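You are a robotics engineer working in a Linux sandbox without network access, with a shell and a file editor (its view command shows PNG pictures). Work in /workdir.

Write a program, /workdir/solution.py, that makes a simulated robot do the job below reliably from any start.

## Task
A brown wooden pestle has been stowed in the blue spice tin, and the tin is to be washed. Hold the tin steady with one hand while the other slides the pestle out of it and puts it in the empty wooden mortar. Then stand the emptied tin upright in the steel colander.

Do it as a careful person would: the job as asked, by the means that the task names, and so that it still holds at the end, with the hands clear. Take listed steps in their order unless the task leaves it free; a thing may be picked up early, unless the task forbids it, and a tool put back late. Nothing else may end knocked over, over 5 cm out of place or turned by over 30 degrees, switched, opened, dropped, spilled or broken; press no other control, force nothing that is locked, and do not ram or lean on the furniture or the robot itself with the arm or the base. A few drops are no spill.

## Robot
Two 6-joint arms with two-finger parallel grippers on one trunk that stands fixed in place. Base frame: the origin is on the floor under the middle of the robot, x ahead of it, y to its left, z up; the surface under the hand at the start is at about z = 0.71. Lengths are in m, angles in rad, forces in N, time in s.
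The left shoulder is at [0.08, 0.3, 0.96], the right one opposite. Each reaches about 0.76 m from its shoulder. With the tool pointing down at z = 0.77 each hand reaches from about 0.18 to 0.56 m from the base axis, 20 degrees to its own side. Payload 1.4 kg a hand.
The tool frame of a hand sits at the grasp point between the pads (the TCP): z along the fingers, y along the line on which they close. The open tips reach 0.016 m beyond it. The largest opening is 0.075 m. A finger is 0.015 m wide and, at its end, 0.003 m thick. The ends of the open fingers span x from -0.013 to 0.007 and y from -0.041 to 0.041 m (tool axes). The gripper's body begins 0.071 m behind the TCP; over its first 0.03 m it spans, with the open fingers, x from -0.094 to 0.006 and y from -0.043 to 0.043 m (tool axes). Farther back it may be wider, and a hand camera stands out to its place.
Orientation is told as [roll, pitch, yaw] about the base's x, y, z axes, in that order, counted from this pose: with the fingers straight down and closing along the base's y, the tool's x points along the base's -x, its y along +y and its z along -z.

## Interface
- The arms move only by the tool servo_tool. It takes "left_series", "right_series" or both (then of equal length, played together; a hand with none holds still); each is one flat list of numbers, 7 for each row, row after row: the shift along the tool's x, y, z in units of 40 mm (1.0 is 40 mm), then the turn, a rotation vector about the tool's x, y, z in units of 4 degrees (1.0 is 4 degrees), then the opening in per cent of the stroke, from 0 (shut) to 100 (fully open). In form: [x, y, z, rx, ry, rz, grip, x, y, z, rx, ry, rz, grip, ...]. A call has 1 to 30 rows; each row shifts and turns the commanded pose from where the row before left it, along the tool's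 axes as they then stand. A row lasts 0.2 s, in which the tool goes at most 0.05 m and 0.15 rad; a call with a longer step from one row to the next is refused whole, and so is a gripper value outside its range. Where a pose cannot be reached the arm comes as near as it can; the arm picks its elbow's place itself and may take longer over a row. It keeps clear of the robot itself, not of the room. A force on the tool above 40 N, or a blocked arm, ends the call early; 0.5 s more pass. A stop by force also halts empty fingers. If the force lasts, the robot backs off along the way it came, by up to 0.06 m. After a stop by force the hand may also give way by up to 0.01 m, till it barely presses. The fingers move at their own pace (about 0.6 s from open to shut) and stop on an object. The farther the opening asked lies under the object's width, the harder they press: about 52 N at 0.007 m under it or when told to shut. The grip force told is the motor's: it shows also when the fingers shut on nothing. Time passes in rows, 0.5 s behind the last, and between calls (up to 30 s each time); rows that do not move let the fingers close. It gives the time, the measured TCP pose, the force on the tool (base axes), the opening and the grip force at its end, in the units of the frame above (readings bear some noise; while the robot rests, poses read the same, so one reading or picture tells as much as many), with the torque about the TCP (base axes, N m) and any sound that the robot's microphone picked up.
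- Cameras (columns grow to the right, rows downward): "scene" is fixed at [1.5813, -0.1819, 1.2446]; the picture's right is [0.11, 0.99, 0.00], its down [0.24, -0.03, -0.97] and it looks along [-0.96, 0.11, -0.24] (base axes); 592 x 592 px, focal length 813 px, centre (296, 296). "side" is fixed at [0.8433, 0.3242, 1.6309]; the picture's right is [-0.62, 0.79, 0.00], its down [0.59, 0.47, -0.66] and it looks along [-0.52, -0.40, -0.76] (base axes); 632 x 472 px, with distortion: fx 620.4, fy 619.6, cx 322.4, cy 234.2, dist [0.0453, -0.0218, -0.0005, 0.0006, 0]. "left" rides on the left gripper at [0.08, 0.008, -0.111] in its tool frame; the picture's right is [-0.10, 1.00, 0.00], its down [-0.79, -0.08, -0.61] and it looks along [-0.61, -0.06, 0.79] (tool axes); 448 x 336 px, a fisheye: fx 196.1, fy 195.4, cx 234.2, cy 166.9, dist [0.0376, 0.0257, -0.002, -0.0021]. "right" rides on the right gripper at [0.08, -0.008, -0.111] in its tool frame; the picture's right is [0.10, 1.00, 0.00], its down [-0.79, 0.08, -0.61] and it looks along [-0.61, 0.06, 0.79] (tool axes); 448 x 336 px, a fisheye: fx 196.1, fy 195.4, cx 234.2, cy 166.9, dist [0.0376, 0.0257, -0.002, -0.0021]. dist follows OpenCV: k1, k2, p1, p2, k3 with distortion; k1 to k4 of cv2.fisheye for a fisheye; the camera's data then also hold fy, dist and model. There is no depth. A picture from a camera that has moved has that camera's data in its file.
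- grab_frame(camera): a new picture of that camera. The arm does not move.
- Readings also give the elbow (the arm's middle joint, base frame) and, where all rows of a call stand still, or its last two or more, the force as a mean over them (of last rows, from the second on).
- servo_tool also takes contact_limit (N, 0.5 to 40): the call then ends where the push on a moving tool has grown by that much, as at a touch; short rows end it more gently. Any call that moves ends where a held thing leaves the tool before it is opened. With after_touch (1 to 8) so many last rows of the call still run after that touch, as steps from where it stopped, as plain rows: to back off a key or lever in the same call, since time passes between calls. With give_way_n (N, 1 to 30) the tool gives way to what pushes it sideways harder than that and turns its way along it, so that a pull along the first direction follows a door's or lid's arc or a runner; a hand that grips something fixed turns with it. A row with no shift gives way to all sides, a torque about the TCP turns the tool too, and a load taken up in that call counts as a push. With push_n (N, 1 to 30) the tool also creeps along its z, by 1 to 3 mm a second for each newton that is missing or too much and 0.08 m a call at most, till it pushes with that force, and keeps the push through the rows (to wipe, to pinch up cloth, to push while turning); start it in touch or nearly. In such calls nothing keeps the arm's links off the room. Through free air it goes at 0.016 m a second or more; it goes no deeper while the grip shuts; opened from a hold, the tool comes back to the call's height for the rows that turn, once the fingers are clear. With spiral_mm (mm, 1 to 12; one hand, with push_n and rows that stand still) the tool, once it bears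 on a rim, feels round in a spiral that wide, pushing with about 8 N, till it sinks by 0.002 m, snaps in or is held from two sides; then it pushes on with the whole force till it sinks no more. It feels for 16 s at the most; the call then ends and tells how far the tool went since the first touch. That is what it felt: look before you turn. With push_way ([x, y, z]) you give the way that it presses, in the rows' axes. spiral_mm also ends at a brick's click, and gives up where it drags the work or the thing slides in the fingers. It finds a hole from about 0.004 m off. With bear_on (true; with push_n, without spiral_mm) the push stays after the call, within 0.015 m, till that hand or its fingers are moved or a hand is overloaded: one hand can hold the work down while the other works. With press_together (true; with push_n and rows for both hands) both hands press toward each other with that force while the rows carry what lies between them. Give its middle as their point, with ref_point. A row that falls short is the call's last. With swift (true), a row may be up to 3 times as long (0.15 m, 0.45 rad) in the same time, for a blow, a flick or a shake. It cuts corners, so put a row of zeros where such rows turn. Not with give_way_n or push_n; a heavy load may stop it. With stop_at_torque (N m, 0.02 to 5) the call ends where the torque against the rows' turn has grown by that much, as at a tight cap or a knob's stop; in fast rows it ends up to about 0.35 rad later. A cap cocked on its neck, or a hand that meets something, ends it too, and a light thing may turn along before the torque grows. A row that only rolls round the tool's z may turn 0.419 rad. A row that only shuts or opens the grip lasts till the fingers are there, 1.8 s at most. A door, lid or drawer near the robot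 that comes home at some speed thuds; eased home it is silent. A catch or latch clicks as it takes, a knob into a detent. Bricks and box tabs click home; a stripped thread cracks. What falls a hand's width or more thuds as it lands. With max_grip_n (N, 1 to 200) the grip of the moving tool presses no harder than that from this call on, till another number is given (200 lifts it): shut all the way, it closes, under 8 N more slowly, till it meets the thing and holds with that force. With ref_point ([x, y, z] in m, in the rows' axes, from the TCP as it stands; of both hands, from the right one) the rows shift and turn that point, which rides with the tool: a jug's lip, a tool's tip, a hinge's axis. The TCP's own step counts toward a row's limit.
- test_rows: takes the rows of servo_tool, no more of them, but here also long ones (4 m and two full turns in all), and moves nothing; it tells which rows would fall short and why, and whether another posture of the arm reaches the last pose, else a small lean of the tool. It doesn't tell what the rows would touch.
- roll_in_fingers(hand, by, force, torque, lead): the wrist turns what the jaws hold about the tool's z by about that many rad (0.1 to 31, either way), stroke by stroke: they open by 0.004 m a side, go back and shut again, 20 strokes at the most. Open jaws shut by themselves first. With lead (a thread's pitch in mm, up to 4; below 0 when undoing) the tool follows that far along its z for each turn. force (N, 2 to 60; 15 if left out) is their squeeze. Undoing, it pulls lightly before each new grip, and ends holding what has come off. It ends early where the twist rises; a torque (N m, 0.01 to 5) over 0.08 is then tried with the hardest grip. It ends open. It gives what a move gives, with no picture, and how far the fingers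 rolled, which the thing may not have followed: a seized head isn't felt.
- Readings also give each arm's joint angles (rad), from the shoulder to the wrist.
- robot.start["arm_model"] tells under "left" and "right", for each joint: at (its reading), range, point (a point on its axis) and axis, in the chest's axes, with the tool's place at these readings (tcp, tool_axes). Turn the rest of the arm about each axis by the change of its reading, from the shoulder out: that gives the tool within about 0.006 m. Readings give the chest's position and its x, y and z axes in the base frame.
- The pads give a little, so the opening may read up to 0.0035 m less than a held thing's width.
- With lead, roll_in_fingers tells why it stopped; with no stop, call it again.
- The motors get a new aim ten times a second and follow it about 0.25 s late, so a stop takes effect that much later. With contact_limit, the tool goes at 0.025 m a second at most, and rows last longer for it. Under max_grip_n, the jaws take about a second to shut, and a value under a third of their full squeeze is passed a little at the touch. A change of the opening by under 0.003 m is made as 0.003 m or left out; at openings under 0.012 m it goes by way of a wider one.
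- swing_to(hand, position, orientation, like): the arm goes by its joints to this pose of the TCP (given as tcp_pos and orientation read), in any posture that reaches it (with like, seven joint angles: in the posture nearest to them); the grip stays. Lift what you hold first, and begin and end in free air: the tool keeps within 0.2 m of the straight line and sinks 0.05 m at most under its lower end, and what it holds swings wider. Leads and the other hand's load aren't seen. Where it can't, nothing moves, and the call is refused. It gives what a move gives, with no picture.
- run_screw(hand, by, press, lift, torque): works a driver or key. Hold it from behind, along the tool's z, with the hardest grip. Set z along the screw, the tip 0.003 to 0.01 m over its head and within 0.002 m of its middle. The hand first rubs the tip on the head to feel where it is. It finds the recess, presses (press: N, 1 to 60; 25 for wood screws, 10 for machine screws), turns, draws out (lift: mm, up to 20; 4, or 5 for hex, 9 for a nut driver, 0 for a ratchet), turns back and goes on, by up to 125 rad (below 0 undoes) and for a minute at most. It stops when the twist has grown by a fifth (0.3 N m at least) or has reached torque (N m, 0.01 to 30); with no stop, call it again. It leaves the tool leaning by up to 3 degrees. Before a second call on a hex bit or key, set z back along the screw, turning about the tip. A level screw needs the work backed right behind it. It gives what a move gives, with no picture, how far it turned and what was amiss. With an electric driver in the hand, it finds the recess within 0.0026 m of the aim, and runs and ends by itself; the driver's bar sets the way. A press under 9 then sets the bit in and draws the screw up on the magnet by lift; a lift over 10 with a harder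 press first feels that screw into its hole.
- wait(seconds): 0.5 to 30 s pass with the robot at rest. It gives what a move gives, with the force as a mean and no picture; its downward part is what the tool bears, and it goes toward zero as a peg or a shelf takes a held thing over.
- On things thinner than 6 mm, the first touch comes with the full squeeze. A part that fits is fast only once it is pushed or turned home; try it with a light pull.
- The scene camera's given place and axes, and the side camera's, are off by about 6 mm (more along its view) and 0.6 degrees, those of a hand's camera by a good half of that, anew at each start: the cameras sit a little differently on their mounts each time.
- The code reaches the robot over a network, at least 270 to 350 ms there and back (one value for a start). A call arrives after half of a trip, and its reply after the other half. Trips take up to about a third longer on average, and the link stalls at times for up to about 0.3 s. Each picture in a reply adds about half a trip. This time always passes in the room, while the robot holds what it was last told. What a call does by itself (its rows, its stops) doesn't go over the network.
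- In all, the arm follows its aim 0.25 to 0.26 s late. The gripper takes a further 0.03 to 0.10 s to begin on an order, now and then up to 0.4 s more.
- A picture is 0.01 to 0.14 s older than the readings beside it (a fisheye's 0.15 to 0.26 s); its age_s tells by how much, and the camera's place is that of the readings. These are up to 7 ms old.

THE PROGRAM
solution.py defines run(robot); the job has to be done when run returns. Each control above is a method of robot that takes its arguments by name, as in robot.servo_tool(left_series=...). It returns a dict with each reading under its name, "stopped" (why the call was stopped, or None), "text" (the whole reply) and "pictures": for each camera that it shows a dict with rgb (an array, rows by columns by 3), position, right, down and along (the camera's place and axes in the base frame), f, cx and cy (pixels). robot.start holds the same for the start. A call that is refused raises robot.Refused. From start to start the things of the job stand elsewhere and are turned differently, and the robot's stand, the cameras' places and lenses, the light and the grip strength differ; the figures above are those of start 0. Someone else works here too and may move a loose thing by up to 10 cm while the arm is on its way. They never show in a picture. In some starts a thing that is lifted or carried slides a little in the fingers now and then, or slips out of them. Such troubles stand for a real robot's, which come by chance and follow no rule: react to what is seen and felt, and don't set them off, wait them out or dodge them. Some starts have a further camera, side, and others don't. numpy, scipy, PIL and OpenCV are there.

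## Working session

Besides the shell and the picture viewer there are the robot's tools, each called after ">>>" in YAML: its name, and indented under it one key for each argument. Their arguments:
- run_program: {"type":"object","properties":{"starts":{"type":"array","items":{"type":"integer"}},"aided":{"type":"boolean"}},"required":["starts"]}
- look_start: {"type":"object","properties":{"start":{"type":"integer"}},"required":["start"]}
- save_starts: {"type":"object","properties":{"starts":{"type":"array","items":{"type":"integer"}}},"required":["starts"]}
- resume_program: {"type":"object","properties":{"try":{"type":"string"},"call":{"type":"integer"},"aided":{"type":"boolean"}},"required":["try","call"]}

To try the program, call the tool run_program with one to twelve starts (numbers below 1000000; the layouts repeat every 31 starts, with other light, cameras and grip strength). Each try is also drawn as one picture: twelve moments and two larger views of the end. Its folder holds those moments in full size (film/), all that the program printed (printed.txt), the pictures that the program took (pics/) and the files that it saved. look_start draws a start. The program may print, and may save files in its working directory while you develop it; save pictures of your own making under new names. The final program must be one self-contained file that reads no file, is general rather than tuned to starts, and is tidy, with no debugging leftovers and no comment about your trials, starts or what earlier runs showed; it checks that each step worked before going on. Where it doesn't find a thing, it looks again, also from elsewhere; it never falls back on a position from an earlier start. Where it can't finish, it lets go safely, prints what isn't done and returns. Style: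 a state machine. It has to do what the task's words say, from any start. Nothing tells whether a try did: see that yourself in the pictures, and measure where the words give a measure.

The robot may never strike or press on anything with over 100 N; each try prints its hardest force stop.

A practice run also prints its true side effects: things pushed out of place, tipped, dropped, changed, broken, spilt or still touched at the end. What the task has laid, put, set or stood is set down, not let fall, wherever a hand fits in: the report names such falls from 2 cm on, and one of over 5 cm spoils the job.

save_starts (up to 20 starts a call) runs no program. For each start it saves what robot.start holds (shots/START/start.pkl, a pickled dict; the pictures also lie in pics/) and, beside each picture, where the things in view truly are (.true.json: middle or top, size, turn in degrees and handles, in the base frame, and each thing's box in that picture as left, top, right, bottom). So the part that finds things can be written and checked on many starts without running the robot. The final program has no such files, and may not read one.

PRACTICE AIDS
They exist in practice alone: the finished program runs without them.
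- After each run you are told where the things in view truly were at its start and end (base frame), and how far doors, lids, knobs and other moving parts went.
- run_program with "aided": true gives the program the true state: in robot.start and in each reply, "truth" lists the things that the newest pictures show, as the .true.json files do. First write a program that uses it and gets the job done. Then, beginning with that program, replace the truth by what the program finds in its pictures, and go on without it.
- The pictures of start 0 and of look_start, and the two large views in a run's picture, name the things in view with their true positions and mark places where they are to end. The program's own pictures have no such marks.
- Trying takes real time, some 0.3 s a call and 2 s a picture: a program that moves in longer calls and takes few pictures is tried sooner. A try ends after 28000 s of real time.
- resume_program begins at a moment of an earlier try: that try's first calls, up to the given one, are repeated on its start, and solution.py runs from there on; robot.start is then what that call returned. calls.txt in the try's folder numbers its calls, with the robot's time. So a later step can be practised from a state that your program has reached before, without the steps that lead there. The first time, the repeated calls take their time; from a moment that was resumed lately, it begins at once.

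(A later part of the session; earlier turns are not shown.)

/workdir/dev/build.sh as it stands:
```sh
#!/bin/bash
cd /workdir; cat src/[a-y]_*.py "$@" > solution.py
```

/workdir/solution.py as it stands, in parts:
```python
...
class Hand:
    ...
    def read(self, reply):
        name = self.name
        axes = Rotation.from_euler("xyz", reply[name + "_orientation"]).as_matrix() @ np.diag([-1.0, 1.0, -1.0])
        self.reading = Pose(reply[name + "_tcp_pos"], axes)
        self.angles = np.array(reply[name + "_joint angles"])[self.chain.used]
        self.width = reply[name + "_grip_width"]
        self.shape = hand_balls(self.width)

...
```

```bash
cd /workdir; cat src/f_plan.py; grep -v '^ ' runs/023_start350/printed.txt | head -40
```

```text
# ---------------------------------------------------------------- planning

LIFT = 0.035  # how far a thing is lifted before its seat in the fingers is checked


def risk(*rooms):
    """Grows quickly as any of these clearances (m) shrinks."""
    return np.exp(-np.array(rooms) / 0.012).sum()


def crowding(these, those):
    """The risk that one hand meets the fingers or the wrist of the other."""
    wrist = these[:, 3] > 0.03
    return risk(apart(these[wrist], those)) + 2 * risk(2 * apart(these[~wrist], those))


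def reaches(hand, poses, angles=None, margin=1.0):
    """Whether the hand reaches the poses one after the other, starting near these joint angles."""
    for pose in poses:
        angles = hand.solve(pose, angles, margin)
        if angles is None:
            return False
    return True


def cheapest(choices):
    return min(choices, key=lambda choice: choice.cost, default=None)


class Grip:
    """A way to take a thing: at a height along it, the fingers heading, pitched and rolled round it so (degrees).
    The hand comes down by `perch` a little way off, then goes in along its fingers."""
    STANDOFF = 0.05

    def __init__(self, hand, thing, height, azimuth, pitch, perch, cost=0.0, roll=0):
        self.hand, self.thing, self.height, self.azimuth, self.pitch = hand, thing, height, azimuth, pitch
        self.perch, self.cost, self.roll = perch, cost, roll
        self.angles = self.balls = None

    def pose(self, back=0.0, rise=0.0):
        R = turn(np.radians(self.roll) * self.thing.pose.axis) @ pointing(self.azimuth, self.pitch)
        return Pose(self.thing.pose.out([0, 0, self.height]) + (self.thing.bite - back) * R[:, 2] + rise * UP, R)

    @property
    def tool(self):
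        """The hand's pose in the thing's axes."""
        return self.thing.pose.inverse().then(self.pose())

    def check(self, scene):
        """Whether the hand reaches it and has room on its way in."""
        hand, thing = self.hand, self.thing
        self.angles = hand.solve(self.pose())
        way_in = (self.pose(self.STANDOFF, rise) for rise in (0.0, self.perch))
        if self.angles is None or not reaches(hand, way_in, self.angles):
            return False
        shape = hand_balls(thing.opening)
        beside = [placed(shape, self.pose(back)) for back in (0.0, self.STANDOFF)]
        above = [placed(shape, self.pose(self.STANDOFF, rise))
                 for rise in np.arange(0.02, max(0.06, self.perch) + 0.01, 0.02)]
        self.balls = np.vstack([hand.chain.balls(self.angles), *beside])
        nested = [each for each in (scene.tin, scene.pestle) if each is thing or scene.pestle.base is scene.tin]
        room = scene.room(np.vstack([self.balls, *above]), ignoring=nested)
        if thing.gap(placed(shape[shape[:, 2] < -0.07], self.pose())) < -0.003:
            return False
        self.cost += risk(room) + hand.chain.cramp(self.angles) + 0.5 * sum(self.like(other) for other in hand.failed)
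        return room > 0.002

    def like(self, other):
        same_way = abs(self.azimuth - other.azimuth) < 12 and abs(self.pitch - other.pitch) < 8
        return self.thing is other.thing and same_way

    def lifts(self):
        """Whether the hand can go straight up from it."""
        return reaches(self.hand, [self.pose(0.0, LIFT)], self.angles)


class Place:
    """A way to set a thing down from `rise` above: its foot at a spot of a vessel (or of the table),
    its axes as R and the hand heading along an azimuth."""

    def __init__(self, thing, vessel, foot, R, azimuth, rise, cost=0.0):
        self.thing, self.vessel, self.foot, self.R = thing, vessel, foot, R
        self.azimuth, self.rise, self.cost = azimuth, rise, cost

    def pose(self, rise=0.0, tool=None):
        """The pose of the hand that carries the thing, or of one that would sit at `tool` on it."""
        tool = tool or self.thing.local.inverse()
        foot = self.foot + (self.vessel.pose.p if self.vessel else 0.0)
        spin = turn(UP * np.radians(self.azimuth + 90 - heading(tool.R[:, 1])))
        return Pose(foot + rise * UP, self.R @ spin).then(tool)

    def check(self, scene, hand, tool=None):
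        """Whether the hand can come down to it, press a little farther and back off again."""
        pose = self.pose(0.0, tool)
        angles = hand.solve(pose)
        around = [pose.shifted(shift) for shift in (self.rise * UP, -0.015 * UP, 0.03 * (UP - pose.axis))]
        if angles is None or not reaches(hand, around, angles):
            return False
        balls = hand.balls(angles)
        if self.vessel is None:
            balls = np.vstack([balls, placed(self.thing.balls(), Pose(self.foot + 0.03 * UP, self.R))])
        rooms = scene.room(balls, ignoring=[self.thing]), apart(balls, scene.other(hand).balls()) - 0.02
        self.cost += risk(*rooms) + hand.chain.cramp(angles)
        return min(rooms) > 0.003


def draw_way(pestle, tin, tool, lean):
    """The poses of a hand, sitting at `tool` on the pestle, that slide it out of the tin. As less and less
    of it is inside, its top may lean toward the hand, by `lean` degrees in the end."""
    start, poses = pestle.pose, []
    back = np.cross(UP, start.R @ tool.R[:, 1])
    upright = turn(np.cross(start.axis, UP)) @ start.R
    for part in np.linspace(0.2, 1, 9):
        foot = tin.pose.out([0, 0, part * (tin.height + 0.035)])
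        inside = max(1e-3, tin.height - (foot[2] - tin.pose.p[2]))
        tilt = min(np.radians(lean) * part, np.arctan(0.009 / inside))
        leant = Pose(foot - back * inside * np.tan(tilt) / 2, turn(tilt * np.cross(UP, back)) @ upright)
        poses.append(leant.then(tool))
    return poses


def raised(hand, pose, rise):
    """Joint angles that far over the pose; where that is out of reach, with the hand more in line with the arm."""
    above, outward = pose.shifted(rise * UP), hand.outward(pose.p)
    in_line = Pose(above.p - 0.08 * level(outward), pointing(outward, 15))
    for ease in (0.0, 0.25, 0.5, 0.75, 1.0):
        angles = hand.solve(above.toward(in_line, ease), margin=0.5)
        if angles is not None:
            return angles
    return None


class Planner:
    """Chooses grips, places and ways that are in reach and keep clear of everything."""

    def __init__(self, scene):
        self.scene = scene
        self.left, self.right = scene.hands
        self.mortar, self.colander, self.tin, self.pestle = scene.things

    # ---- grips

    def holds(self, hand):
        """Ways to hold the standing tin from the side, low enough to leave the pestle free."""
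        grips = [Grip(hand, self.tin, height, hand.side * azimuth, 14, 0.13)
                 for azimuth in range(-70, 41, 5) for height in (0.09, 0.1, 0.115, 0.13)]
        return [grip for grip in grips if grip.check(self.scene)]

    def draw(self, tool, angles, margin):
        """The straightest way out of the tin that the right hand, sitting at `tool` on the pestle, can reach."""
        ways = (draw_way(self.pestle, self.tin, tool, lean) for lean in (0, 10, 20, 30))
        return next((way for way in ways if reaches(self.right, way[::-4], angles, margin)), None)

    def pulls(self):
        """Ways to take the pestle's top from which it can be drawn out."""
        grips = [Grip(self.right, self.pestle, self.pestle.height - below, azimuth, pitch, 0.04, 20 * (0.032 - below))
                 for azimuth in range(0, 101, 10) for pitch in (25, 30, 35, 40, 45) for below in (0.032, 0.026, 0.02)]
        return [grip for grip in grips if grip.check(self.scene) and self.draw(grip.tool, grip.angles, 1.0)]

    def hold(self):
        """The left hand's hold on the tin that leaves the most room to both hands, or None."""
        pulls, holds = self.pulls(), self.holds(self.left)
        for hold in holds:
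            near = hold.balls[np.linalg.norm(hold.balls[:, :3] - hold.pose().p, axis=1) < 0.3]
            hold.cost += min((pull.cost + crowding(near, pull.balls) for pull in pulls), default=np.inf)
        return cheapest(holds)

    def pull(self):
        """The best grip on the pestle beside the hand that holds the tin, or None."""
        holder, pulls = self.left.balls(), self.pulls()
        for pull in pulls:
            pull.cost += crowding(holder, pull.balls)
        return cheapest(pull for pull in pulls if pull.cost < 3.0)

    def carry(self):
        """The best grip on the tin with which the hand clears the colander's rim, or None.
        The steeper the fingers, the lower they can grip, and the more room the tin has to slide in them."""
        hand, outward, found = self.left, self.left.outward(self.tin.pose.p), []
        if self.tin.pose.tilt > 20:
            return self.pick(self.tin, [hand], (0.11, 0.12, 0.135), lambda grip: self.in_colander(grip.tool))
        for pitch, height in ((55, 0.108), (50, 0.112), (45, 0.12), (40, 0.128), (35, 0.133), (30, 0.14)):
            cost = 20 * (height - 0.105)
            grips = [Grip(hand, self.tin, height, azimuth, pitch, 0.02, cost + 0.001 * abs(azimuth - outward))
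                     for azimuth in range(-70, 41, 10)]
            grip = cheapest(grip for grip in grips if grip.check(self.scene) and grip.lifts())
            place = grip and self.in_colander(grip.tool)
            if place:
                grip.cost += place.cost
                found.append(grip)
        return cheapest(found)

    def pick(self, thing, hands, heights, *uses):
        """The best grip from above on a thing that lies or leans, or None. It has to serve one of the uses, which
        give the place for a grip. What has rolled out among the other things on the table is left alone."""
        (x, y, _), azimuth = thing.middle, heading(thing.pose.axis)
        if thing.lying and not (0.33 < x < 0.75 and self.mortar.pose.p[1] - 0.1 < y < self.colander.pose.p[1] + 0.2):
            return None
        grips = [Grip(hand, thing, height, azimuth + turned, pitch, 0.04, 0.05 * rank + 0.005 * abs(roll), roll)
                 for hand in hands for rank, height in enumerate(heights) for turned in (0, 180)
                 for pitch in range(30, 136, 15) for roll in (0, -15, 15, -30, 30)]
        grips = [grip for grip in grips if grip.check(self.scene) and grip.lifts()]
        for use in uses:
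            for grip in sorted(grips, key=lambda grip: grip.cost)[:40]:
                place = use(grip)
                if place and place.cost < 1.5:
                    return grip
        return None

    def pick_pestle(self):
        return self.pick(self.pestle, [self.right], (0.185, 0.16, 0.135), lambda grip: self.in_mortar(grip.tool))

    def pick_tin(self):
        """A grip with which the tin can be stood elsewhere or, failing that, laid the other way round."""
        if self.tin.standing:
            return cheapest(self.holds(self.left) + self.holds(self.right))
        return self.pick(self.tin, self.scene.hands, (0.1, 0.12, 0.08, 0.135, 0.05),
                         lambda grip: self.stood(self.spots()[:3], grip.hand, grip.tool),
                         lambda grip: self.laid(self.tin, grip.hand, grip.tool))

    # ---- places

    def in_mortar(self, tool=None):
        """The best way to lean the pestle in the mortar, its top not toward the things beyond, or None."""
        floor = (self.mortar.floor + 0.004) * UP
        places = [Place(self.pestle, self.mortar, floor - 0.023 * level(azimuth + side), leaning(azimuth + side, 38),
                        azimuth, 0.115, 0.001 * abs(side - 180))
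                  for azimuth in range(-40, 91, 10) for side in range(90, 271, 30) if level(azimuth + side)[0] < 0.1]
        return cheapest(place for place in places if place.check(self.scene, self.right, tool))

    def in_colander(self, tool=None):
        """The best way to stand the tin in the colander, or None."""
        outward, floor = self.left.outward(self.colander.pose.p), self.colander.floor * UP
        places = [Place(self.tin, self.colander, floor, np.eye(3), azimuth, 0.125, 0.001 * abs(azimuth - outward))
                  for azimuth in range(-60, 61, 10)]
        return cheapest(place for place in places if place.check(self.scene, self.left, tool))

    def spots(self):
        """Spots on the table between the mortar and the colander."""
        mortar, colander = self.mortar.pose.p, self.colander.pose.p
        front = max(0.46, min(mortar[0], colander[0]) - 0.04)
        return [np.array([x, colander[1] - aside, TABLE])
                for x in (front, front + 0.05) for aside in (0.21, 0.25, 0.29) if colander[1] - aside > mortar[1]]

    def stood(self, spots, hand, tool=None):
        """The best way to stand the tin on one of the spots, or None."""
        places = [Place(self.tin, None, spot, np.eye(3), azimuth, 0.04)
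                  for spot in spots for azimuth in range(-135, 136, 15)]
        return cheapest(place for place in places if place.check(self.scene, hand, tool))

    def laid(self, thing, hand, tool=None):
        """The best way to lay a thing on the table, with its top toward the robot if that can be, or None."""
        places = [Place(thing, None, spot + thing.radius * UP - 0.07 * level(top), leaning(top, 87),
                        top + roll, 0.04, 3 + 3 * level(top)[0])
                  for spot in self.spots()[1:3] for top in range(0, 360, 20) for roll in (0, -30, 30, -90, 90)]
        return cheapest(place for place in places if place.check(self.scene, hand, tool))

    def handy_place(self):
        """The place on the table for the carried tin from which the rest of the job goes most easily, or None."""
        tin, now, places = self.tin, (self.tin.pose, self.tin.base), []
        for spot in self.spots():
            place = self.stood([spot], tin.holder)
            if place:
                tin.put(Pose(spot))
                grips = [self.carry()] + ([self.hold()] if self.pestle.base is tin else [])
                tin.put(*now)
                place.cost += sum(grip.cost if grip else np.inf for grip in grips)
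                places.append(place)
        return cheapest(place for place in places if place.cost < np.inf)

    # ---- ways

    def leg(self, hand, first, last):
        """Joint angles that turn evenly from one posture to another, in smaller steps where there is less room.
        Also gives the cost of that way and its least room."""
        other = self.scene.other(hand).balls()
        load = hand.holds if hand.holds and hand.holds.carried else None
        coarse = [hand.chain.forward(angles)[0] for angles in np.linspace(first, last, 5)]
        length = 4 * max(span(a, b) for a, b in zip(coarse, coarse[1:])) + 1e-4
        path, cost, least, done = [], 0.0, 1.0, 0.0
        while done < length:
            angles = first + (last - first) * done / length
            balls = hand.balls(angles)
            if load:
                tool = hand.true(hand.chain.forward(angles)[0])
                balls = np.vstack([balls, placed(load.balls(), tool.then(load.local))])
            room = min(self.scene.room(balls), apart(balls, other))
            step = min(np.clip(0.5 * room, 0.01, 0.02 if load else 0.03), length - done + 1e-6)
            path.append(angles)
            cost, least, done = cost + step * (1 + 40 * risk(0.8 * room)), min(least, room), done + step
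        return [*path, last], cost, least

    def way_back(self, hand):
        """The way of an open hand off the thing between its fingers: along them, unless that is tighter than upward."""
        ways = []
        for rank, shift in enumerate((-0.055 * hand.pose.axis, 0.04 * (UP - hand.pose.axis), 0.06 * UP)):
            angles = hand.solve(hand.pose.shifted(shift), hand.angles, 0.2)
            if angles is not None:
                path, cost, _ = self.leg(hand, hand.angles, angles)
                ways.append((cost * 2 ** rank, path[1:]))
        if not ways:
            raise Trouble(f"the {hand.name} hand cannot back off")
        return min(ways, key=lambda way: way[0])[1]

    def route(self, hand, goal):
        """Joint angles on the way to the goal that keeps best clear of everything."""
        stops = [hand.angles, hand.solve(goal, margin=0.3), hand.solve(hand.park)]
        if stops[1] is None:
            raise Trouble(f"the {hand.name} hand cannot reach {np.round(goal.p, 2)}")
        for pose in (hand.pose, goal):
            shifts = ([0, 0.08 * hand.side, 0], -0.05 * pose.axis, 0.06 * UP - 0.05 * level(hand.outward(pose.p)))
            stops += [raised(hand, pose, rise) for rise in (0.04, 0.13)]
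            stops += [hand.solve(pose.shifted(shift), margin=0.3) for shift in shifts]
        stops = [angles for angles in stops if angles is not None]
        legs, costs = {}, np.zeros((len(stops), len(stops)))
        for i, j in combinations(range(len(stops)), 2):
            path, costs[i, j], least = self.leg(hand, stops[i], stops[j])
            legs[i, j], legs[j, i] = (path, least), (path[::-1], least)
        onward = dijkstra(costs, directed=False, indices=1, return_predecessors=True)[1]
        allowed = min(0.008, *(self.leg(hand, end, end)[2] for end in stops[:2])) - 0.006
        way, at = [], 0
        while at != 1:
            path, least = legs[at, onward[at]]
            if least < allowed:
                raise Trouble(f"the {hand.name} hand has no free way to {np.round(goal.p, 2)}")
            way, at = way + path[1:], onward[at]
        return way
#57 injected tip (-60,)
#160 bring_tin: the tin slid in the fingers
#333 take_tin: the tin slid in the fingers
#365 place_tin: the tin slipped out of the left hand
#398 place_tin: the tin slipped out of the left hand
#431 place_tin: the tin slipped out of the left hand
#488 Done: the pestle is in the mortar and the tin stands in the colander.
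```

```bash
cd /workdir; ls runs/023_start350 runs/023_start350/film; sed -n '330,470p' runs/023_start350/calls.txt | cut -c1-220 | head -5; grep -n "STATE\|slip\|slid" runs/023_start350/trace.txt | tail -30
```

```text
runs/023_start350:
calls.txt
film
film.png
log.pkl
pics
printed.txt
snap.pkl
solution.py
trace.txt

runs/023_start350/film:
00_0s.png
01_143s.png
02_349s.png
03_401s.png
04_463s.png
05_534s.png
06_564s.png
07_613s.png
08_641s.png
09_670s.png
10_701s.png
11_717s.png
330 477.6 s grab_frame
331 478.2 s grab_frame
332 480.2 s servo_tool
333 481.6 s servo_tool
334 483.7 s servo_tool
120:STATE bring_tin #166 cpu 49
154:STATE survey #211 cpu 96
157:STATE hold_tin #215 cpu 97
176:STATE grip_pestle #249 cpu 108
188:STATE draw_pestle #270 cpu 111
197:STATE place_pestle #278 cpu 113
219:STATE survey #300 cpu 117
222:STATE take_tin #304 cpu 118
240:take_tin: the tin slid in the fingers
241:STATE recover #333 cpu 122
244:STATE survey #335 cpu 122
247:STATE take_tin #339 cpu 123
263:STATE place_tin #364 cpu 126
266:place_tin: the tin slipped out of the left hand
267:STATE recover #365 cpu 128
270:STATE survey #368 cpu 128
277:STATE take_tin #372 cpu 137
293:STATE place_tin #397 cpu 141
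296:place_tin: the tin slipped out of the left hand
297:STATE recover #398 cpu 142
300:STATE survey #401 cpu 143
306:STATE take_tin #405 cpu 151
322:STATE place_tin #430 cpu 155
325:place_tin: the tin slipped out of the left hand
326:STATE recover #431 cpu 157
329:STATE survey #434 cpu 157
336:STATE take_tin #438 cpu 166
352:STATE place_tin #463 cpu 169
374:STATE survey #484 cpu 174
377:STATE finish #488 cpu 175
```

```bash
cd /workdir; sed -n '222,378p' runs/023_start350/trace.txt | cut -c1-260
```

```text
STATE take_tin #304 cpu 118
  #306 l n6 at [ 0.506 -0.012  0.815] miss [ 2.1  0.3 -0.6] [ 0.   0.7 -0.4] F [2.7, -2.9, -2.6] w 0.0749 
 take tin left h 0.108 az -30 pitch 55 cost 0.17
  #308 l n26 at [ 0.517 -0.034  0.884] miss [ 2.1  1.2 -3.2] [ 0.1 -0.   0.3] F [-4.9, 5.1, 0.1] w 0.0749 
  #311 look mor 0.68 e[3, -3, 1] | col 0.69 e[4, -10, -2] | tin 0.66 e[6, -6, 0] t0/0 | pes 0.66 e[7, -1, -2] t51/50 l[1, -14, 8][-0.5, -1.4, 2.6]
  #312 l n3 at [ 0.521 -0.04   0.863] miss [-2.8 -1.2  1.3] [-0.1 -0.3 -0.4] F [4.0, -3.7, 1.6] w 0.0749 
  #315 look mor 0.62 e[3, -3, 1] | col 0.70 e[4, -10, -2] | tin 0.66 e[6, -6, 0] t0/0 | pes 0.68 e[7, -1, -2] t51/50 l[0, -14, 6][-0.2, -1.1, 2.8]
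  #316 l n3 at [ 0.53  -0.045  0.843] miss [-0.3 -0.9 -0.5] [ 0.1 -0.1  0.4] F [-1.5, 1.7, 0.5] w 0.0749 
  #319 look mor 0.64 e[3, -3, 1] | col 0.75 e[4, -10, -2] | tin 0.67 e[6, -6, 0] t0/0 | pes 0.71 e[7, -1, -3] t51/50 l[1, -15, 7][0.1, -0.8, 3.2]
  #320 l n3 at [ 0.541 -0.05   0.819] miss [4.2 0.3 0.4] [-0.2  0.6 -0. ] F [-6.5, 4.4, 0.6] w 0.0749 
  #323 look mor 0.63 e[3, -3, 1] | col 0.77 e[4, -10, -2] | tin 0.67 e[5, -5, 0] t0/0 | pes 0.74 e[7, -1, -3] t51/50 l[1, -14, 7][0.3, -0.3, 3.6]
  #327 look mor 0.63 e[3, -3, 1] | col 0.76 e[4, -10, -2] | tin 0.68 e[6, -6, 0] t0/0 | pes 0.66 e[7, -1, -3] t51/50 l[1, -14, 6][0.3, -0.2, 3.5]
 took 0.0663 57.5
  #328 l n4 at [ 0.539 -0.048  0.846] miss [7.8 0.3 4.7] [-0.1  1.3 -0. ] F [-0.5, 0.6, -1.8] w 0.0675 
  #331 look mor 0.64 e[3, -3, 1] | col 0.75 e[4, -10, -2] | tin 0.71 e[6, -6, 1] t1/1 ih[-3, 2, 129] | pes 0.65 e[7, -1, -2] t51/50 l[1, -14, 5][-0.5, -0.9, 3.0]
  #331 look mor 0.63 e[3, -3, 1] | col 0.75 e[4, -10, -2] | tin 0.61 e[6, -5, -12] t1/1 ih[-1, 1, 149] | pes 0.66 e[7, -1, -2] t51/50 l[2, -14, 12][0.0, -0.5, 2.7]
  #331 look mor 0.63 e[3, -3, 1] | col 0.75 e[4, -10, -2] | tin 0.46 e[7, -5, -47] t1/1 ih[-3, 2, 178] | pes 0.65 e[7, -1, -2] t51/50 l[1, -14, 6][-0.3, -1.1, 2.9]
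  #332 l n5 at [ 0.537 -0.046  0.846] miss [ -8.1  -0.  -17.2] [0.1 0.5 0.1] F [-0.2, 1.1, 0.4] w 0.0659 stopped in row 1 (left hand): the force on the tool changed by as much as was asked; the commanded pose now lies on the row's line, as far along as the too
take_tin: the tin slid in the fingers
STATE recover #333 cpu 122
  #334 l n6 at [ 0.515 -0.032  0.893] miss [-3.4  1.3  1.2] [-0.2 -0.3 -0.1] F [6.3, -3.8, 1.6] w 0.0749 
  #335 l n21 at [0.298 0.323 1.049] miss [2.8 2.8 0. ] [-0.2 -0.7  0.3] F [-1.5, -1.5, -2.0] w 0.0749 
STATE survey #335 cpu 122
  #339 look mor 0.69 e[3, -3, 1] | col 0.84 e[4, -10, -2] | tin 0.58 e[6, -6, 0] t0/0 | pes 0.67 e[7, -1, -2] t51/50 l[5, -5, -6][0.7, -1.6, 2.3] r[9, -3, -2][-1.0, 1.0, -0.5]
  #339 look mor 0.69 e[3, -3, 1] | col 0.84 e[4, -10, -2] | tin 0.58 e[6, -6, 0] t0/0 | pes 0.67 e[7, -1, -2] t51/50 l[5, -4, -6][0.7, -1.6, 2.3] r[9, -3, -2][-1.0, 1.0, -0.5]
STATE take_tin #339 cpu 123
 take tin left h 0.108 az -40 pitch 55 cost 0.12
  #341 l n22 at [ 0.515 -0.024  0.879] miss [3.  0.7 1.5] [ 0.4  0.8 -0.1] F [-4.8, 3.7, 0.9] w 0.0749 
  #344 look mor 0.65 e[3, -3, 1] | col 0.74 e[4, -10, -2] | tin 0.66 e[6, -6, 0] t0/0 | pes 0.75 e[7, -1, -2] t51/50 l[3, -13, 7][-0.1, -1.5, 2.7]
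  #345 l n4 at [ 0.518 -0.029  0.866] miss [-4.7 -1.4 -1. ] [ 0.1 -0.7 -0. ] F [3.0, -3.1, 1.7] w 0.0749 
  #348 look mor 0.58 e[3, -3, 1] | col 0.74 e[4, -10, -2] | tin 0.65 e[6, -5, 0] t0/0 | pes 0.76 e[7, -1, -3] t51/50 l[1, -14, 7][0.0, -1.0, 3.0]
  #349 l n3 at [ 0.525 -0.036  0.84 ] miss [ 1.9 -2.   1.8] [ 0.1  0.4 -0.1] F [-6.6, 2.6, 0.5] w 0.0749 
  #352 look mor 0.60 e[3, -3, 1] | col 0.75 e[4, -10, -2] | tin 0.68 e[6, -5, 0] t0/0 | pes 0.69 e[7, -1, -3] t51/50 l[0, -14, 7][0.5, -0.6, 3.7]
  #353 l n3 at [ 0.538 -0.044  0.824] miss [-1.8 -0.6 -2.6] [ 0.1 -0.6  0.3] F [-3.6, 2.0, 2.0] w 0.0749 
  #356 look mor 0.59 e[3, -3, 1] | col 0.77 e[4, -10, -2] | tin 0.68 e[6, -5, 0] t0/0 | pes 0.68 e[7, -1, -3] t51/50 l[0, -14, 5][1.1, 0.1, 3.7]
  #360 look mor 0.60 e[3, -3, 1] | col 0.76 e[4, -10, -2] | tin 0.68 e[6, -5, 0] t0/0 | pes 0.69 e[7, -1, -3] t51/50 l[1, -14, 5][1.4, 0.2, 3.7]
 took 0.0694 57.8
  #361 l n4 at [ 0.534 -0.04   0.851] miss [7.7 0.1 2.4] [ 0.1  1.5 -0.1] F [-6.6, 4.6, -3.5] w 0.0694 
  #364 look mor 0.60 e[3, -3, 1] | col 0.75 e[4, -10, -2] | tin 0.74 e[6, -6, 2] t1/2 ih[-1, 1, 112] | pes 0.69 e[7, -1, -3] t51/50 l[1, -15, 7][1.3, 0.2, 3.7]
  #364 look mor 0.61 e[3, -3, 1] | col 0.75 e[4, -10, -2] | tin 0.74 e[6, -6, 2] t1/2 ih[-1, 1, 112] | pes 0.69 e[7, -1, -3] t51/50 l[1, -15, 6][1.3, 0.2, 3.7]
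  #364 look mor 0.60 e[3, -3, 1] | col 0.75 e[4, -10, -2] | tin 0.38 e[5, -6, -57] t2/2 ih[-1, 1, 169] | pes 0.69 e[7, -1, -3] t51/50 l[2, -15, 5][1.0, -0.2, 3.7]
STATE place_tin #364 cpu 126
 place tin [0.    0.    0.022] az -10 lean 0 cost 0.03
  #365 l n31 at [ 0.536 -0.043  0.932] miss [  28.6 -295.7   24.5] [17.6 -4.2 24.2] F [-0.4, 0.0, -0.1] w 0.0 stopped in row 5 (left hand): the held thing left the tool; the commanded pose is now the measured one
place_tin: the tin slipped out of the left hand
STATE recover #365 cpu 128
  #367 l n6 at [ 0.51  -0.024  0.975] miss [-1.1 -0.8  1.4] [-0.1 -0.1 -0.2] F [5.0, -4.5, 0.7] w 0.0745 
  #368 l n21 at [0.302 0.321 1.052] miss [-2.6  1.1 -0.6] [-0.4 -0.4  0.1] F [2.0, -1.1, 2.4] w 0.0745 
STATE survey #368 cpu 128
  #372 look mor 0.70 e[3, -3, 1] | col 0.81 e[4, -10, -2] | tin 0.06 e[2, -2, 110] t4/0 | pes 0.67 e[7, -1, -2] t51/50 l[8, -5, -4][0.8, -1.3, 2.3] r[9, -3, -2][-1.1, 0.9, -0.5]
  #372 look mor 0.70 e[3, -3, 1] | col 0.81 e[4, -10, -2] | tin 0.07 e[2, -2, 110] t4/0 | pes 0.68 e[7, -1, -2] t51/50 l[8, -5, -4][0.8, -1.2, 2.3] r[9, -3, -2][-1.1, 0.9, -0.5]
  #372 look mor 0.70 e[3, -3, 1] | col 0.82 e[4, -10, -2] | tin 0.15 e[133, 24, 111] t0/0 | pes 0.68 e[7, -1, -2] t51/50 l[4, -5, -4][0.8, -1.5, 2.4] r[9, -3, -3][-1.1, 0.9, -0.5]
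  #372 look mor 0.70 e[3, -3, 1] | col 0.81 e[4, -10, -2] | tin 0.61 e[6, -6, 0] t0/0 | pes 0.67 e[7, -1, -2] t51/50 l[8, -4, -5][0.8, -1.5, 2.2] r[9, -3, -2][-1.1, 1.0, -0.5]
  #372 look mor 0.71 e[3, -3, 1] | col 0.82 e[4, -10, -2] | tin 0.22 e[1, 8, -28] t80/0 | pes 0.68 e[7, -1, -2] t51/50 l[5, -5, -3][0.8, -1.3, 2.4] r[9, -3, -2][-1.1, 0.9, -0.5]
  #372 look mor 0.70 e[3, -3, 1] | col 0.81 e[4, -10, -2] | tin 0.19 e[30, -38, -47] t92/0 | pes 0.67 e[7, -1, -2] t51/50 l[2, -6, -2][0.9, -1.3, 2.6] r[9, -2, -2][-1.1, 1.0, -0.5]
STATE take_tin #372 cpu 137
 take tin left h 0.108 az -40 pitch 55 cost 0.11
  #374 l n22 at [ 0.504 -0.024  0.88 ] miss [ 6.6 -2.9 -1.5] [ 0.6  0.7 -0.2] F [-8.3, 6.3, -0.5] w 0.0745 
  #377 look mor 0.64 e[3, -3, 1] | col 0.75 e[4, -10, -2] | tin 0.71 e[6, -6, 0] t0/0 | pes 0.75 e[7, -1, -2] t51/50 l[3, -12, 7][-0.1, -1.2, 3.0]
  #378 l n4 at [ 0.515 -0.027  0.865] miss [-4.6  2.2  0.1] [-0.5 -0.8 -0. ] F [0.7, -1.3, 1.2] w 0.0745 
  #381 look mor 0.56 e[3, -3, 1] | col 0.73 e[4, -10, -2] | tin 0.72 e[6, -7, 0] t0/0 | pes 0.76 e[7, -1, -3] t51/50 l[1, -14, 8][0.1, -1.0, 3.2]
  #382 l n3 at [ 0.521 -0.036  0.84 ] miss [ 2.  -3.1  1.4] [0.5 0.6 0.2] F [-9.1, 5.2, 0.2] w 0.0745 
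  #385 look mor 0.60 e[3, -3, 1] | col 0.75 e[4, -10, -2] | tin 0.75 e[6, -6, 0] t0/0 | pes 0.69 e[7, -1, -3] t51/50 l[1, -14, 7][0.7, -0.7, 3.8]
  #386 l n3 at [ 0.535 -0.047  0.822] miss [-1.4 -1.9  0.3] [ 0.2 -0.  -0.1] F [-6.5, 3.0, 1.2] w 0.0745 
  #389 look mor 0.60 e[3, -3, 1] | col 0.77 e[4, -10, -2] | tin 0.77 e[5, -6, 0] t0/0 | pes 0.68 e[7, -1, -3] t51/50 l[1, -15, 6][1.2, -0.0, 3.8]
  #393 look mor 0.61 e[3, -3, 1] | col 0.77 e[4, -10, -2] | tin 0.78 e[6, -6, 0] t0/0 | pes 0.69 e[7, -1, -3] t51/50 l[1, -14, 5][1.3, 0.2, 3.8]
 took 0.0663 58.2
  #394 l n4 at [ 0.531 -0.044  0.849] miss [ 7.5 -0.4  2.1] [ 0.2  1.1 -0.1] F [-2.4, 1.1, -3.5] w 0.0663 
  #397 look mor 0.60 e[3, -3, 1] | col 0.75 e[4, -10, -2] | tin 0.81 e[6, -6, 3] t1/1 ih[1, -1, 110] | pes 0.69 e[7, -1, -3] t51/50 l[2, -14, 6][1.4, 0.3, 3.8]
  #397 look mor 0.61 e[3, -3, 1] | col 0.75 e[4, -10, -2] | tin 0.81 e[6, -6, 3] t1/1 ih[1, -1, 110] | pes 0.69 e[7, -1, -3] t51/50 l[2, -14, 6][1.4, 0.3, 3.8]
  #397 look mor 0.60 e[3, -3, 1] | col 0.75 e[4, -10, -2] | tin 0.43 e[6, -6, -56] t1/1 ih[1, -1, 168] | pes 0.69 e[7, -1, -2] t51/50 l[2, -15, 5][1.0, -0.2, 3.8]
STATE place_tin #397 cpu 141
 place tin [0.    0.    0.022] az -10 lean 0 cost 0.04
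  #398 l n32 at [ 0.516 -0.034  0.981] miss [  21.  -289.9  -28.3] [18.  -9.3 23. ] F [0.8, 0.5, -0.2] w 0.0 stopped in row 8 (left hand): the held thing left the tool; the commanded pose is now the measured one
place_tin: the tin slipped out of the left hand
STATE recover #398 cpu 142
  #400 l n6 at [ 0.487 -0.012  1.022] miss [-0.9 -1.5 -0.1] [-0.1 -0.2  0. ] F [1.7, -2.2, -0.1] w 0.0745 
  #401 l n21 at [0.3   0.321 1.052] miss [-1.   0.5 -2.2] [ 0.  -0.4  0.1] F [1.2, -2.7, -0.1] w 0.0745 
STATE survey #401 cpu 143
  #405 look mor 0.69 e[3, -3, 1] | col 0.84 e[4, -10, -2] | tin 0.00 e[-14, 13, 161] t10/0 | pes 0.68 e[7, -1, -2] t51/50 l[6, -6, -5][0.8, -1.5, 2.3] r[9, -3, -2][-1.1, 0.9, -0.5]
  #405 look mor 0.70 e[3, -3, 1] | col 0.84 e[4, -10, -2] | tin 0.00 e[-14, 13, 161] t10/0 | pes 0.69 e[7, -1, -2] t51/50 l[6, -6, -5][0.8, -1.5, 2.4] r[10, -3, -2][-1.1, 0.9, -0.5]
  #405 look mor 0.69 e[3, -3, 1] | col 0.84 e[4, -10, -2] | tin 0.61 e[6, -6, 0] t0/0 | pes 0.69 e[7, -1, -2] t51/50 l[8, -5, -6][0.9, -1.6, 2.2] r[10, -2, -2][-1.1, 1.0, -0.5]
  #405 look mor 0.69 e[3, -3, 1] | col 0.84 e[4, -10, -2] | tin 0.17 e[14, -21, -35] t83/0 | pes 0.69 e[7, -1, -2] t51/50 l[6, -5, -6][0.8, -1.5, 2.3] r[9, -2, -2][-1.1, 1.0, -0.5]
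  #405 look mor 0.70 e[3, -3, 1] | col 0.84 e[4, -10, -2] | tin 0.16 e[18, -29, -45] t90/0 | pes 0.69 e[7, -1, -2] t51/50 l[5, -6, -4][0.9, -1.4, 2.4] r[10, -2, -2][-1.1, 1.0, -0.5]
STATE take_tin #405 cpu 151
 take tin left h 0.108 az -40 pitch 55 cost 0.12
  #407 l n23 at [ 0.512 -0.032  0.877] miss [6.8 0.5 1.6] [-0.   1.2 -0.3] F [-6.8, 5.8, -1.5] w 0.0745 
  #410 look mor 0.65 e[3, -3, 1] | col 0.76 e[4, -10, -2] | tin 0.68 e[6, -6, 0] t0/0 | pes 0.75 e[7, -1, -3] t51/50 l[3, -12, 7][-0.2, -1.4, 2.6]
  #411 l n3 at [ 0.519 -0.036  0.865] miss [-4.6  1.6  0.3] [-0.  -0.5 -0.2] F [-0.6, -0.9, 2.2] w 0.0745 
  #414 look mor 0.57 e[3, -3, 1] | col 0.75 e[4, -10, -2] | tin 0.71 e[6, -6, 0] t0/0 | pes 0.76 e[7, -1, -3] t51/50 l[1, -14, 7][0.2, -1.0, 3.2]
  #415 l n3 at [ 0.522 -0.043  0.839] miss [ 5.5 -1.9  0.6] [0.2 0.5 0.2] F [-5.4, 2.3, 0.6] w 0.0745 
  #418 look mor 0.59 e[3, -3, 1] | col 0.76 e[4, -10, -2] | tin 0.73 e[6, -6, 0] t0/0 | pes 0.68 e[7, -1, -3] t51/50 l[1, -14, 7][0.6, -0.5, 3.6]
  #419 l n3 at [ 0.54  -0.055  0.823] miss [-3.2  0.4  0.4] [-0.1 -0.  -0. ] F [-9.8, 6.3, 0.1] w 0.0745 
  #422 look mor 0.61 e[3, -3, 1] | col 0.77 e[4, -10, -2] | tin 0.77 e[5, -6, 0] t0/0 | pes 0.68 e[7, -1, -3] t51/50 l[1, -15, 6][1.1, -0.2, 3.6]
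  #426 look mor 0.61 e[3, -3, 1] | col 0.77 e[4, -10, -2] | tin 0.79 e[5, -7, 0] t0/0 | pes 0.69 e[7, -1, -3] t51/50 l[1, -15, 5][1.3, 0.0, 3.6]
 took 0.0663 57.5
  #427 l n4 at [ 0.537 -0.056  0.847] miss [ 8.7 -1.9  6.2] [ 0.3  1.3 -0.1] F [8.3, -4.9, -2.2] w 0.0663 
  #430 look mor 0.61 e[3, -3, 1] | col 0.75 e[4, -10, -2] | tin 0.80 e[5, -6, 3] t1/1 ih[2, -2, 112] | pes 0.68 e[7, -1, -3] t51/50 l[2, -14, 6][1.4, 0.0, 3.6]
  #430 look mor 0.61 e[3, -3, 1] | col 0.75 e[4, -10, -2] | tin 0.81 e[5, -6, 2] t1/1 ih[2, -2, 112] | pes 0.68 e[7, -1, -2] t51/50 l[2, -14, 6][1.4, 0.1, 3.6]
  #430 look mor 0.61 e[3, -3, 1] | col 0.76 e[4, -10, -2] | tin 0.46 e[5, -5, -57] t2/1 ih[2, -2, 170] | pes 0.68 e[7, -1, -2] t51/50 l[2, -14, 5][1.1, -0.4, 3.6]
STATE place_tin #430 cpu 155
 place tin [0.    0.    0.022] az -10 lean 0 cost 0.03
  #431 l n32 at [ 0.53  -0.026  0.993] miss [   4.9 -279.   -34.4] [ 17.1 -10.4  21.2] F [0.6, -0.2, 0.3] w 0.0 stopped in row 10 (left hand): the held thing left the tool; the commanded pose is now the measured one
place_tin: the tin slipped out of the left hand
STATE recover #431 cpu 157
  #433 l n6 at [ 0.502 -0.004  1.035] miss [-3.5  0.9  0.5] [-0.1 -0.4 -0.3] F [4.9, -4.0, 1.5] w 0.0749 
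  #434 l n21 at [0.3   0.321 1.054] miss [-0.9  1.2 -3.7] [-0.4 -0.3  0.3] F [2.8, -1.4, 2.0] w 0.0749 
STATE survey #434 cpu 157
  #438 look mor 0.70 e[3, -3, 1] | col 0.84 e[4, -10, -2] | tin 0.01 e[13, 6, 171] t9/0 | pes 0.68 e[7, -1, -2] t51/50 l[5, -5, -5][0.8, -1.4, 2.3] r[10, -3, -2][-1.1, 1.0, -0.4]
  #438 look mor 0.70 e[3, -3, 1] | col 0.83 e[4, -10, -2] | tin 0.01 e[14, 5, 171] t9/0 | pes 0.69 e[7, -1, -2] t51/50 l[5, -6, -5][0.8, -1.4, 2.3] r[10, -3, -2][-1.1, 1.0, -0.4]
  #438 look mor 0.70 e[3, -3, 1] | col 0.83 e[4, -10, -2] | tin 0.09 e[156, 29, 172] t0/0 | pes 0.68 e[7, -1, -2] t51/50 l[5, -6, -5][0.8, -1.4, 2.3] r[10, -3, -2][-1.1, 1.0, -0.4]
  #438 look mor 0.70 e[3, -3, 1] | col 0.83 e[4, -10, -2] | tin 0.62 e[6, -6, 0] t0/0 | pes 0.68 e[7, -1, -2] t51/50 l[7, -4, -7][0.8, -1.5, 2.1] r[10, -3, -2][-1.1, 1.0, -0.4]
  #438 look mor 0.70 e[3, -3, 1] | col 0.83 e[4, -10, -2] | tin 0.18 e[14, -20, -35] t83/0 | pes 0.68 e[7, -1, -2] t51/50 l[6, -5, -6][0.8, -1.4, 2.2] r[9, -2, -2][-1.1, 1.0, -0.4]
  #438 look mor 0.70 e[3, -3, 1] | col 0.84 e[4, -10, -2] | tin 0.20 e[31, -42, -46] t91/0 | pes 0.69 e[7, -1, -2] t51/50 l[2, -7, -2][0.9, -1.2, 2.5] r[10, -2, -2][-1.1, 1.0, -0.4]
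STATE take_tin #438 cpu 166
 take tin left h 0.108 az -40 pitch 55 cost 0.11
  #440 l n23 at [ 0.504 -0.024  0.876] miss [ 7.2 -1.9  3.2] [ 0.3  1.  -0.1] F [-6.0, 4.2, -1.2] w 0.0749 
  #443 look mor 0.66 e[3, -3, 1] | col 0.74 e[4, -10, -2] | tin 0.70 e[6, -6, 0] t0/0 | pes 0.74 e[7, -1, -3] t51/50 l[3, -12, 7][-0.1, -1.2, 2.9]
  #444 l n3 at [ 0.512 -0.027  0.866] miss [-5.4  1.3 -0.6] [-0.4 -0.8  0.1] F [0.6, -1.0, 1.4] w 0.0749 
  #447 look mor 0.57 e[3, -3, 1] | col 0.73 e[4, -10, -2] | tin 0.71 e[6, -6, 0] t0/0 | pes 0.75 e[7, -1, -3] t51/50 l[1, -14, 7][0.2, -1.0, 3.3]
  #448 l n3 at [ 0.515 -0.032  0.839] miss [ 5.7 -1.5  0.1] [ 0.3  0.6 -0.1] F [-10.5, 5.4, 0.8] w 0.0749 
  #451 look mor 0.60 e[3, -3, 1] | col 0.76 e[4, -10, -2] | tin 0.74 e[6, -6, 0] t0/0 | pes 0.69 e[7, -1, -3] t51/50 l[1, -15, 7][0.7, -0.6, 3.8]
  #452 l n3 at [ 0.529 -0.044  0.822] miss [-0.2 -1.5 -0.7] [ 0.3  0.  -0. ] F [-6.3, 4.5, 0.3] w 0.0749 
  #455 look mor 0.60 e[3, -3, 1] | col 0.76 e[4, -10, -2] | tin 0.74 e[6, -6, 0] t0/0 | pes 0.68 e[7, -1, -3] t51/50 l[1, -15, 5][1.4, 0.1, 3.8]
  #459 look mor 0.61 e[3, -3, 1] | col 0.77 e[4, -10, -2] | tin 0.77 e[6, -6, 0] t0/0 | pes 0.69 e[7, -1, -3] t51/50 l[2, -15, 5][1.6, 0.2, 3.8]
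 took 0.0675 57.9
  #460 l n4 at [ 0.528 -0.042  0.847] miss [8.2 0.3 4.7] [ 0.2  1.2 -0.2] F [-0.6, -0.5, -2.7] w 0.0675 
  #463 look mor 0.60 e[3, -3, 1] | col 0.75 e[4, -10, -2] | tin 0.82 e[6, -6, 2] t1/1 ih[0, 0, 110] | pes 0.67 e[7, -1, -3] t51/50 l[2, -15, 6][1.4, 0.4, 3.8]
  #463 look mor 0.60 e[3, -3, 1] | col 0.75 e[4, -10, -2] | tin 0.82 e[6, -6, 2] t1/1 ih[0, 0, 110] | pes 0.67 e[7, -1, -3] t51/50 l[2, -15, 6][1.5, 0.4, 3.8]
  #463 look mor 0.60 e[3, -3, 1] | col 0.75 e[4, -10, -2] | tin 0.43 e[5, -6, -57] t1/1 ih[-1, 0, 168] | pes 0.67 e[7, -1, -3] t51/50 l[2, -15, 5][1.1, -0.0, 3.8]
STATE place_tin #463 cpu 169
 place tin [0.    0.    0.022] az -10 lean 0 cost 0.03
  #465 l n32 at [0.595 0.243 0.968] miss [ 1.5 -2.8 -2.4] [ 0.3 -0.3 -0.6] F [-0.4, 0.8, 0.5] w 0.0659 
  #468 look mor 0.72 e[3, -3, 1] | col 0.66 e[4, -10, -2] | tin 0.65 e[4, -10, -7] t2/1 ih[0, 0, 112] | pes 0.79 e[7, -2, -2] t51/50 l[2, -11, -1][-0.2, -1.0, 3.0]
  #468 look mor 0.73 e[3, -3, 1] | col 0.72 e[4, -11, -2] | tin 0.59 e[4, -10, -10] t2/1 ih[0, 0, 112] | pes 0.79 e[7, -2, -3] t51/50 l[2, -11, -3][-0.3, -1.8, 2.8]
  #468 look mor 0.72 e[3, -3, 1] | col 0.72 e[4, -11, -2] | tin 0.30 e[4, -12, -67] t2/1 ih[-1, 0, 169] | pes 0.79 e[7, -1, -3] t51/50 l[2, -11, -4][-0.3, -2.1, 2.7]
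  #469 l n2 at [0.598 0.246 0.966] miss [1.2 0.6 2.6] [0.3 0.3 0.3] F [-12.0, 1.9, -4.7] w 0.0659 
  #472 look mor 0.73 e[3, -3, 1] | col 0.69 e[4, -11, -2] | tin 0.67 e[4, -9, -8] t0/1 ih[-1, 0, 112] | pes 0.78 e[7, -2, -2] t51/50 l[2, -11, -1][-0.2, -1.3, 3.0]
  #472 look mor 0.73 e[3, -3, 1] | col 0.70 e[4, -11, -2] | tin 0.65 e[4, -9, -9] t0/1 ih[-1, 0, 112] | pes 0.78 e[7, -2, -3] t51/50 l[2, -11, -2][-0.3, -1.6, 2.9]
  #472 look mor 0.73 e[3, -3, 1] | col 0.73 e[4, -10, -2] | tin 0.29 e[4, -9, -68] t0/1 ih[0, 0, 170] | pes 0.78 e[7, -1, -3] t51/50 l[2, -11, -3][-0.4, -2.1, 2.8]
  #473 l n7 at [0.599 0.246 0.907] miss [-3.   1.2 -1.8] [-0.1 -0.4  0. ] F [-2.7, -0.4, 0.0] w 0.0659 
  #476 look mor 0.73 e[3, -3, 1] | col 0.76 e[4, -11, -2] | tin 0.62 e[4, -10, -9] t1/1 ih[0, 0, 112] | pes 0.78 e[7, -1, -3] t51/50 l[2, -12, -3][-0.4, -1.9, 2.7]
  #476 look mor 0.73 e[3, -3, 1] | col 0.75 e[4, -11, -2] | tin 0.62 e[4, -10, -9] t1/1 ih[0, 0, 112] | pes 0.78 e[7, -1, -3] t51/50 l[2, -12, -3][-0.4, -2.0, 2.7]
  #476 look mor 0.73 e[3, -3, 1] | col 0.76 e[4, -11, -2] | tin 0.67 e[5, -11, -4] t1/1 ih[-2, 2, 106] | pes 0.78 e[7, -1, -3] t51/50 l[2, -13, -3][-0.4, -2.2, 2.7]
  #476 look mor 0.73 e[3, -3, 1] | col 0.75 e[4, -11, -2] | tin 0.36 e[5, -10, -69] t1/1 ih[0, 1, 172] | pes 0.78 e[7, -1, -3] t51/50 l[2, -13, -3][-0.4, -2.2, 2.7]
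  #477 l n5 at [0.597 0.244 0.86 ] miss [ 1.3 -1.2  1.3] [0.2 0.4 0.1] F [-6.8, 1.1, -1.6] w 0.0659 
  #480 look mor 0.69 e[3, -3, 1] | col 0.79 e[4, -10, -2] | tin 0.61 e[5, -11, -9] t0/2 ih[0, 0, 112] | pes 0.77 e[7, -1, -3] t51/50 l[3, -13, -3][-0.2, -2.0, 2.7]
  #480 look mor 0.69 e[3, -3, 1] | col 0.79 e[4, -10, -2] | tin 0.59 e[5, -11, -9] t0/2 ih[0, 0, 112] | pes 0.76 e[7, -1, -3] t51/50 l[3, -13, -3][-0.2, -2.0, 2.7]
  #480 look mor 0.69 e[3, -3, 1] | col 0.79 e[4, -10, -2] | tin 0.34 e[4, -10, -68] t0/2 ih[1, -1, 172] | pes 0.76 e[7, -1, -3] t51/50 l[3, -13, -3][-0.2, -2.1, 2.7]
  #481 l n8 at [0.601 0.244 0.836] miss [-5.5 -1.4 -1.3] [ 0.1 -0.3  0.3] F [2.3, -0.2, -0.1] w 0.0659 stopped in row 8 (left hand): the force on the tool changed by as much as was asked; the commanded pose now lies on the row's line, as far along as the tool 
  #483 l n6 at [0.572 0.247 0.879] miss [-1.3 -1.3  2.2] [-0.  -0.6 -0.1] F [4.3, -0.1, 0.4] w 0.0749 
  #484 l n15 at [0.296 0.319 1.053] miss [ 1.9 -1.5 -3.9] [-0.3 -0.5 -0.2] F [2.5, -0.7, 1.6] w 0.0749 
STATE survey #484 cpu 174
  #488 look mor 0.74 e[3, -3, 1] | col 0.75 e[4, -10, -2] | tin 0.49 e[4, -10, 0] t1/0 | pes 0.68 e[7, -1, -2] t51/50 l[4, -7, -1][0.9, -1.4, 2.6] r[10, -3, -2][-1.1, 1.0, -0.4]
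  #488 look mor 0.74 e[3, -3, 1] | col 0.76 e[4, -10, -2] | tin 0.48 e[4, -10, 0] t1/0 | pes 0.68 e[7, -1, -2] t51/50 l[4, -7, -1][0.9, -1.4, 2.6] r[10, -3, -2][-1.1, 1.0, -0.4]
STATE finish #488 cpu 175
Done: the pestle is in the mortar and the tin stands in the colander.
```

View /workdir/runs/023_start350/film.png

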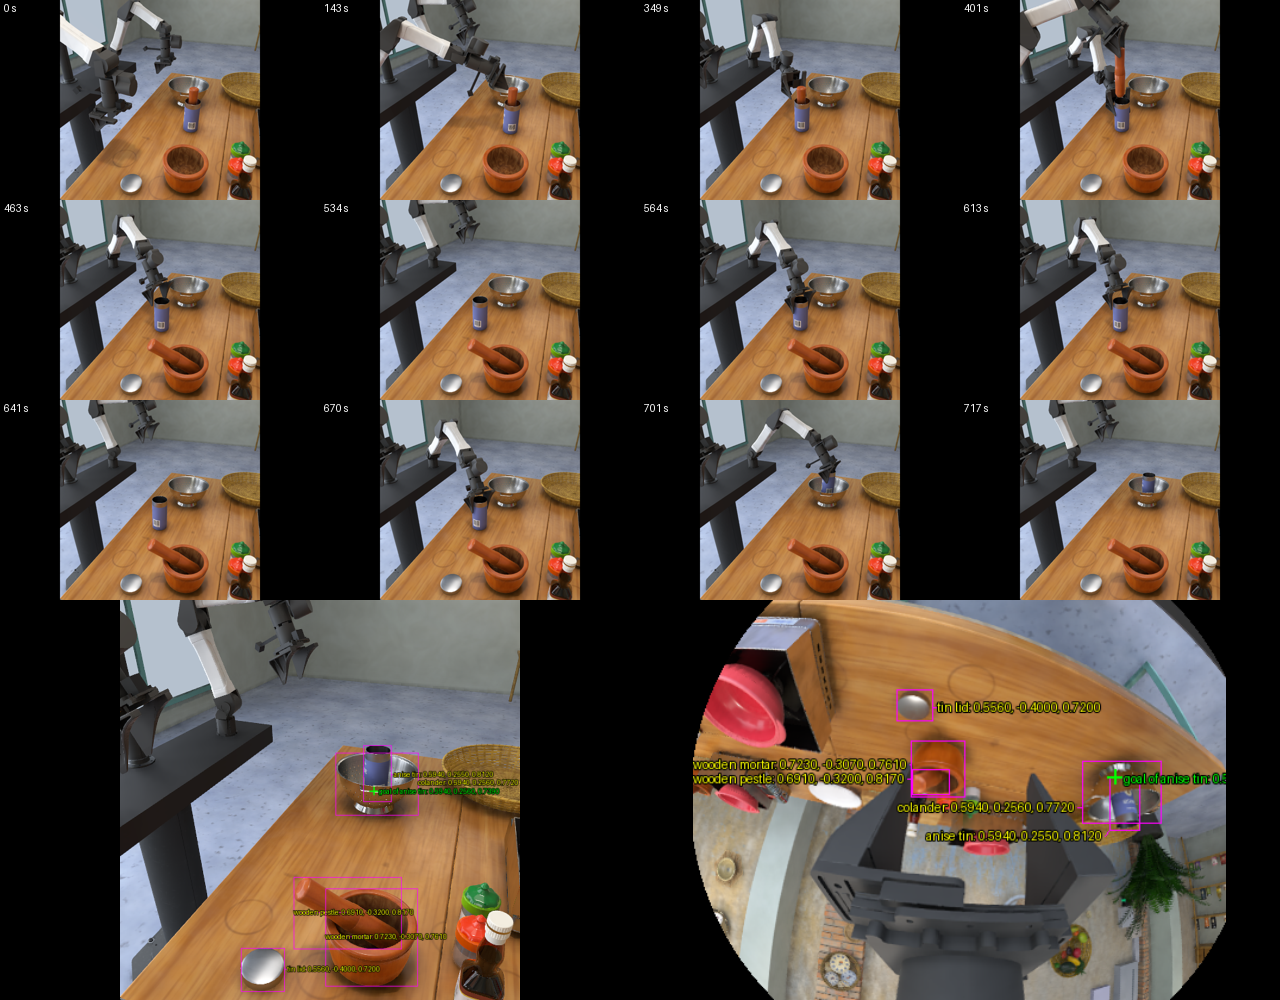

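```bash
cd /workdir; bash dev/build.sh src/z_run.py; python -c "import ast;ast.parse(open('solution.py').read())"; python -m pyflakes solution.py 2>&1 | head; wc -l solution.py; grep -n "open(\|pickle\|truth\|imwrite\|import " solution.py; md5sum solution.py; cp solution.py dev/final_candidate_1.py; tail -8 solution.py
```

```text
python3.13: No module named pyflakes
1584 solution.py
7:from functools import cache
8:from itertools import combinations
10:import cv2
11:import numpy as np
12:from scipy.sparse.csgraph import dijkstra
13:from scipy.spatial.distance import cdist
14:from scipy.spatial.transform import Rotation
f859bd0eece9008d4523c8825a1e0776  solution.py
        for hand in self.hands:
            self.withdraw(hand)
        print("Done: the pestle is in the mortar and the tin stands in the colander.")
        return None


def run(robot):
    Job(robot).work()
```

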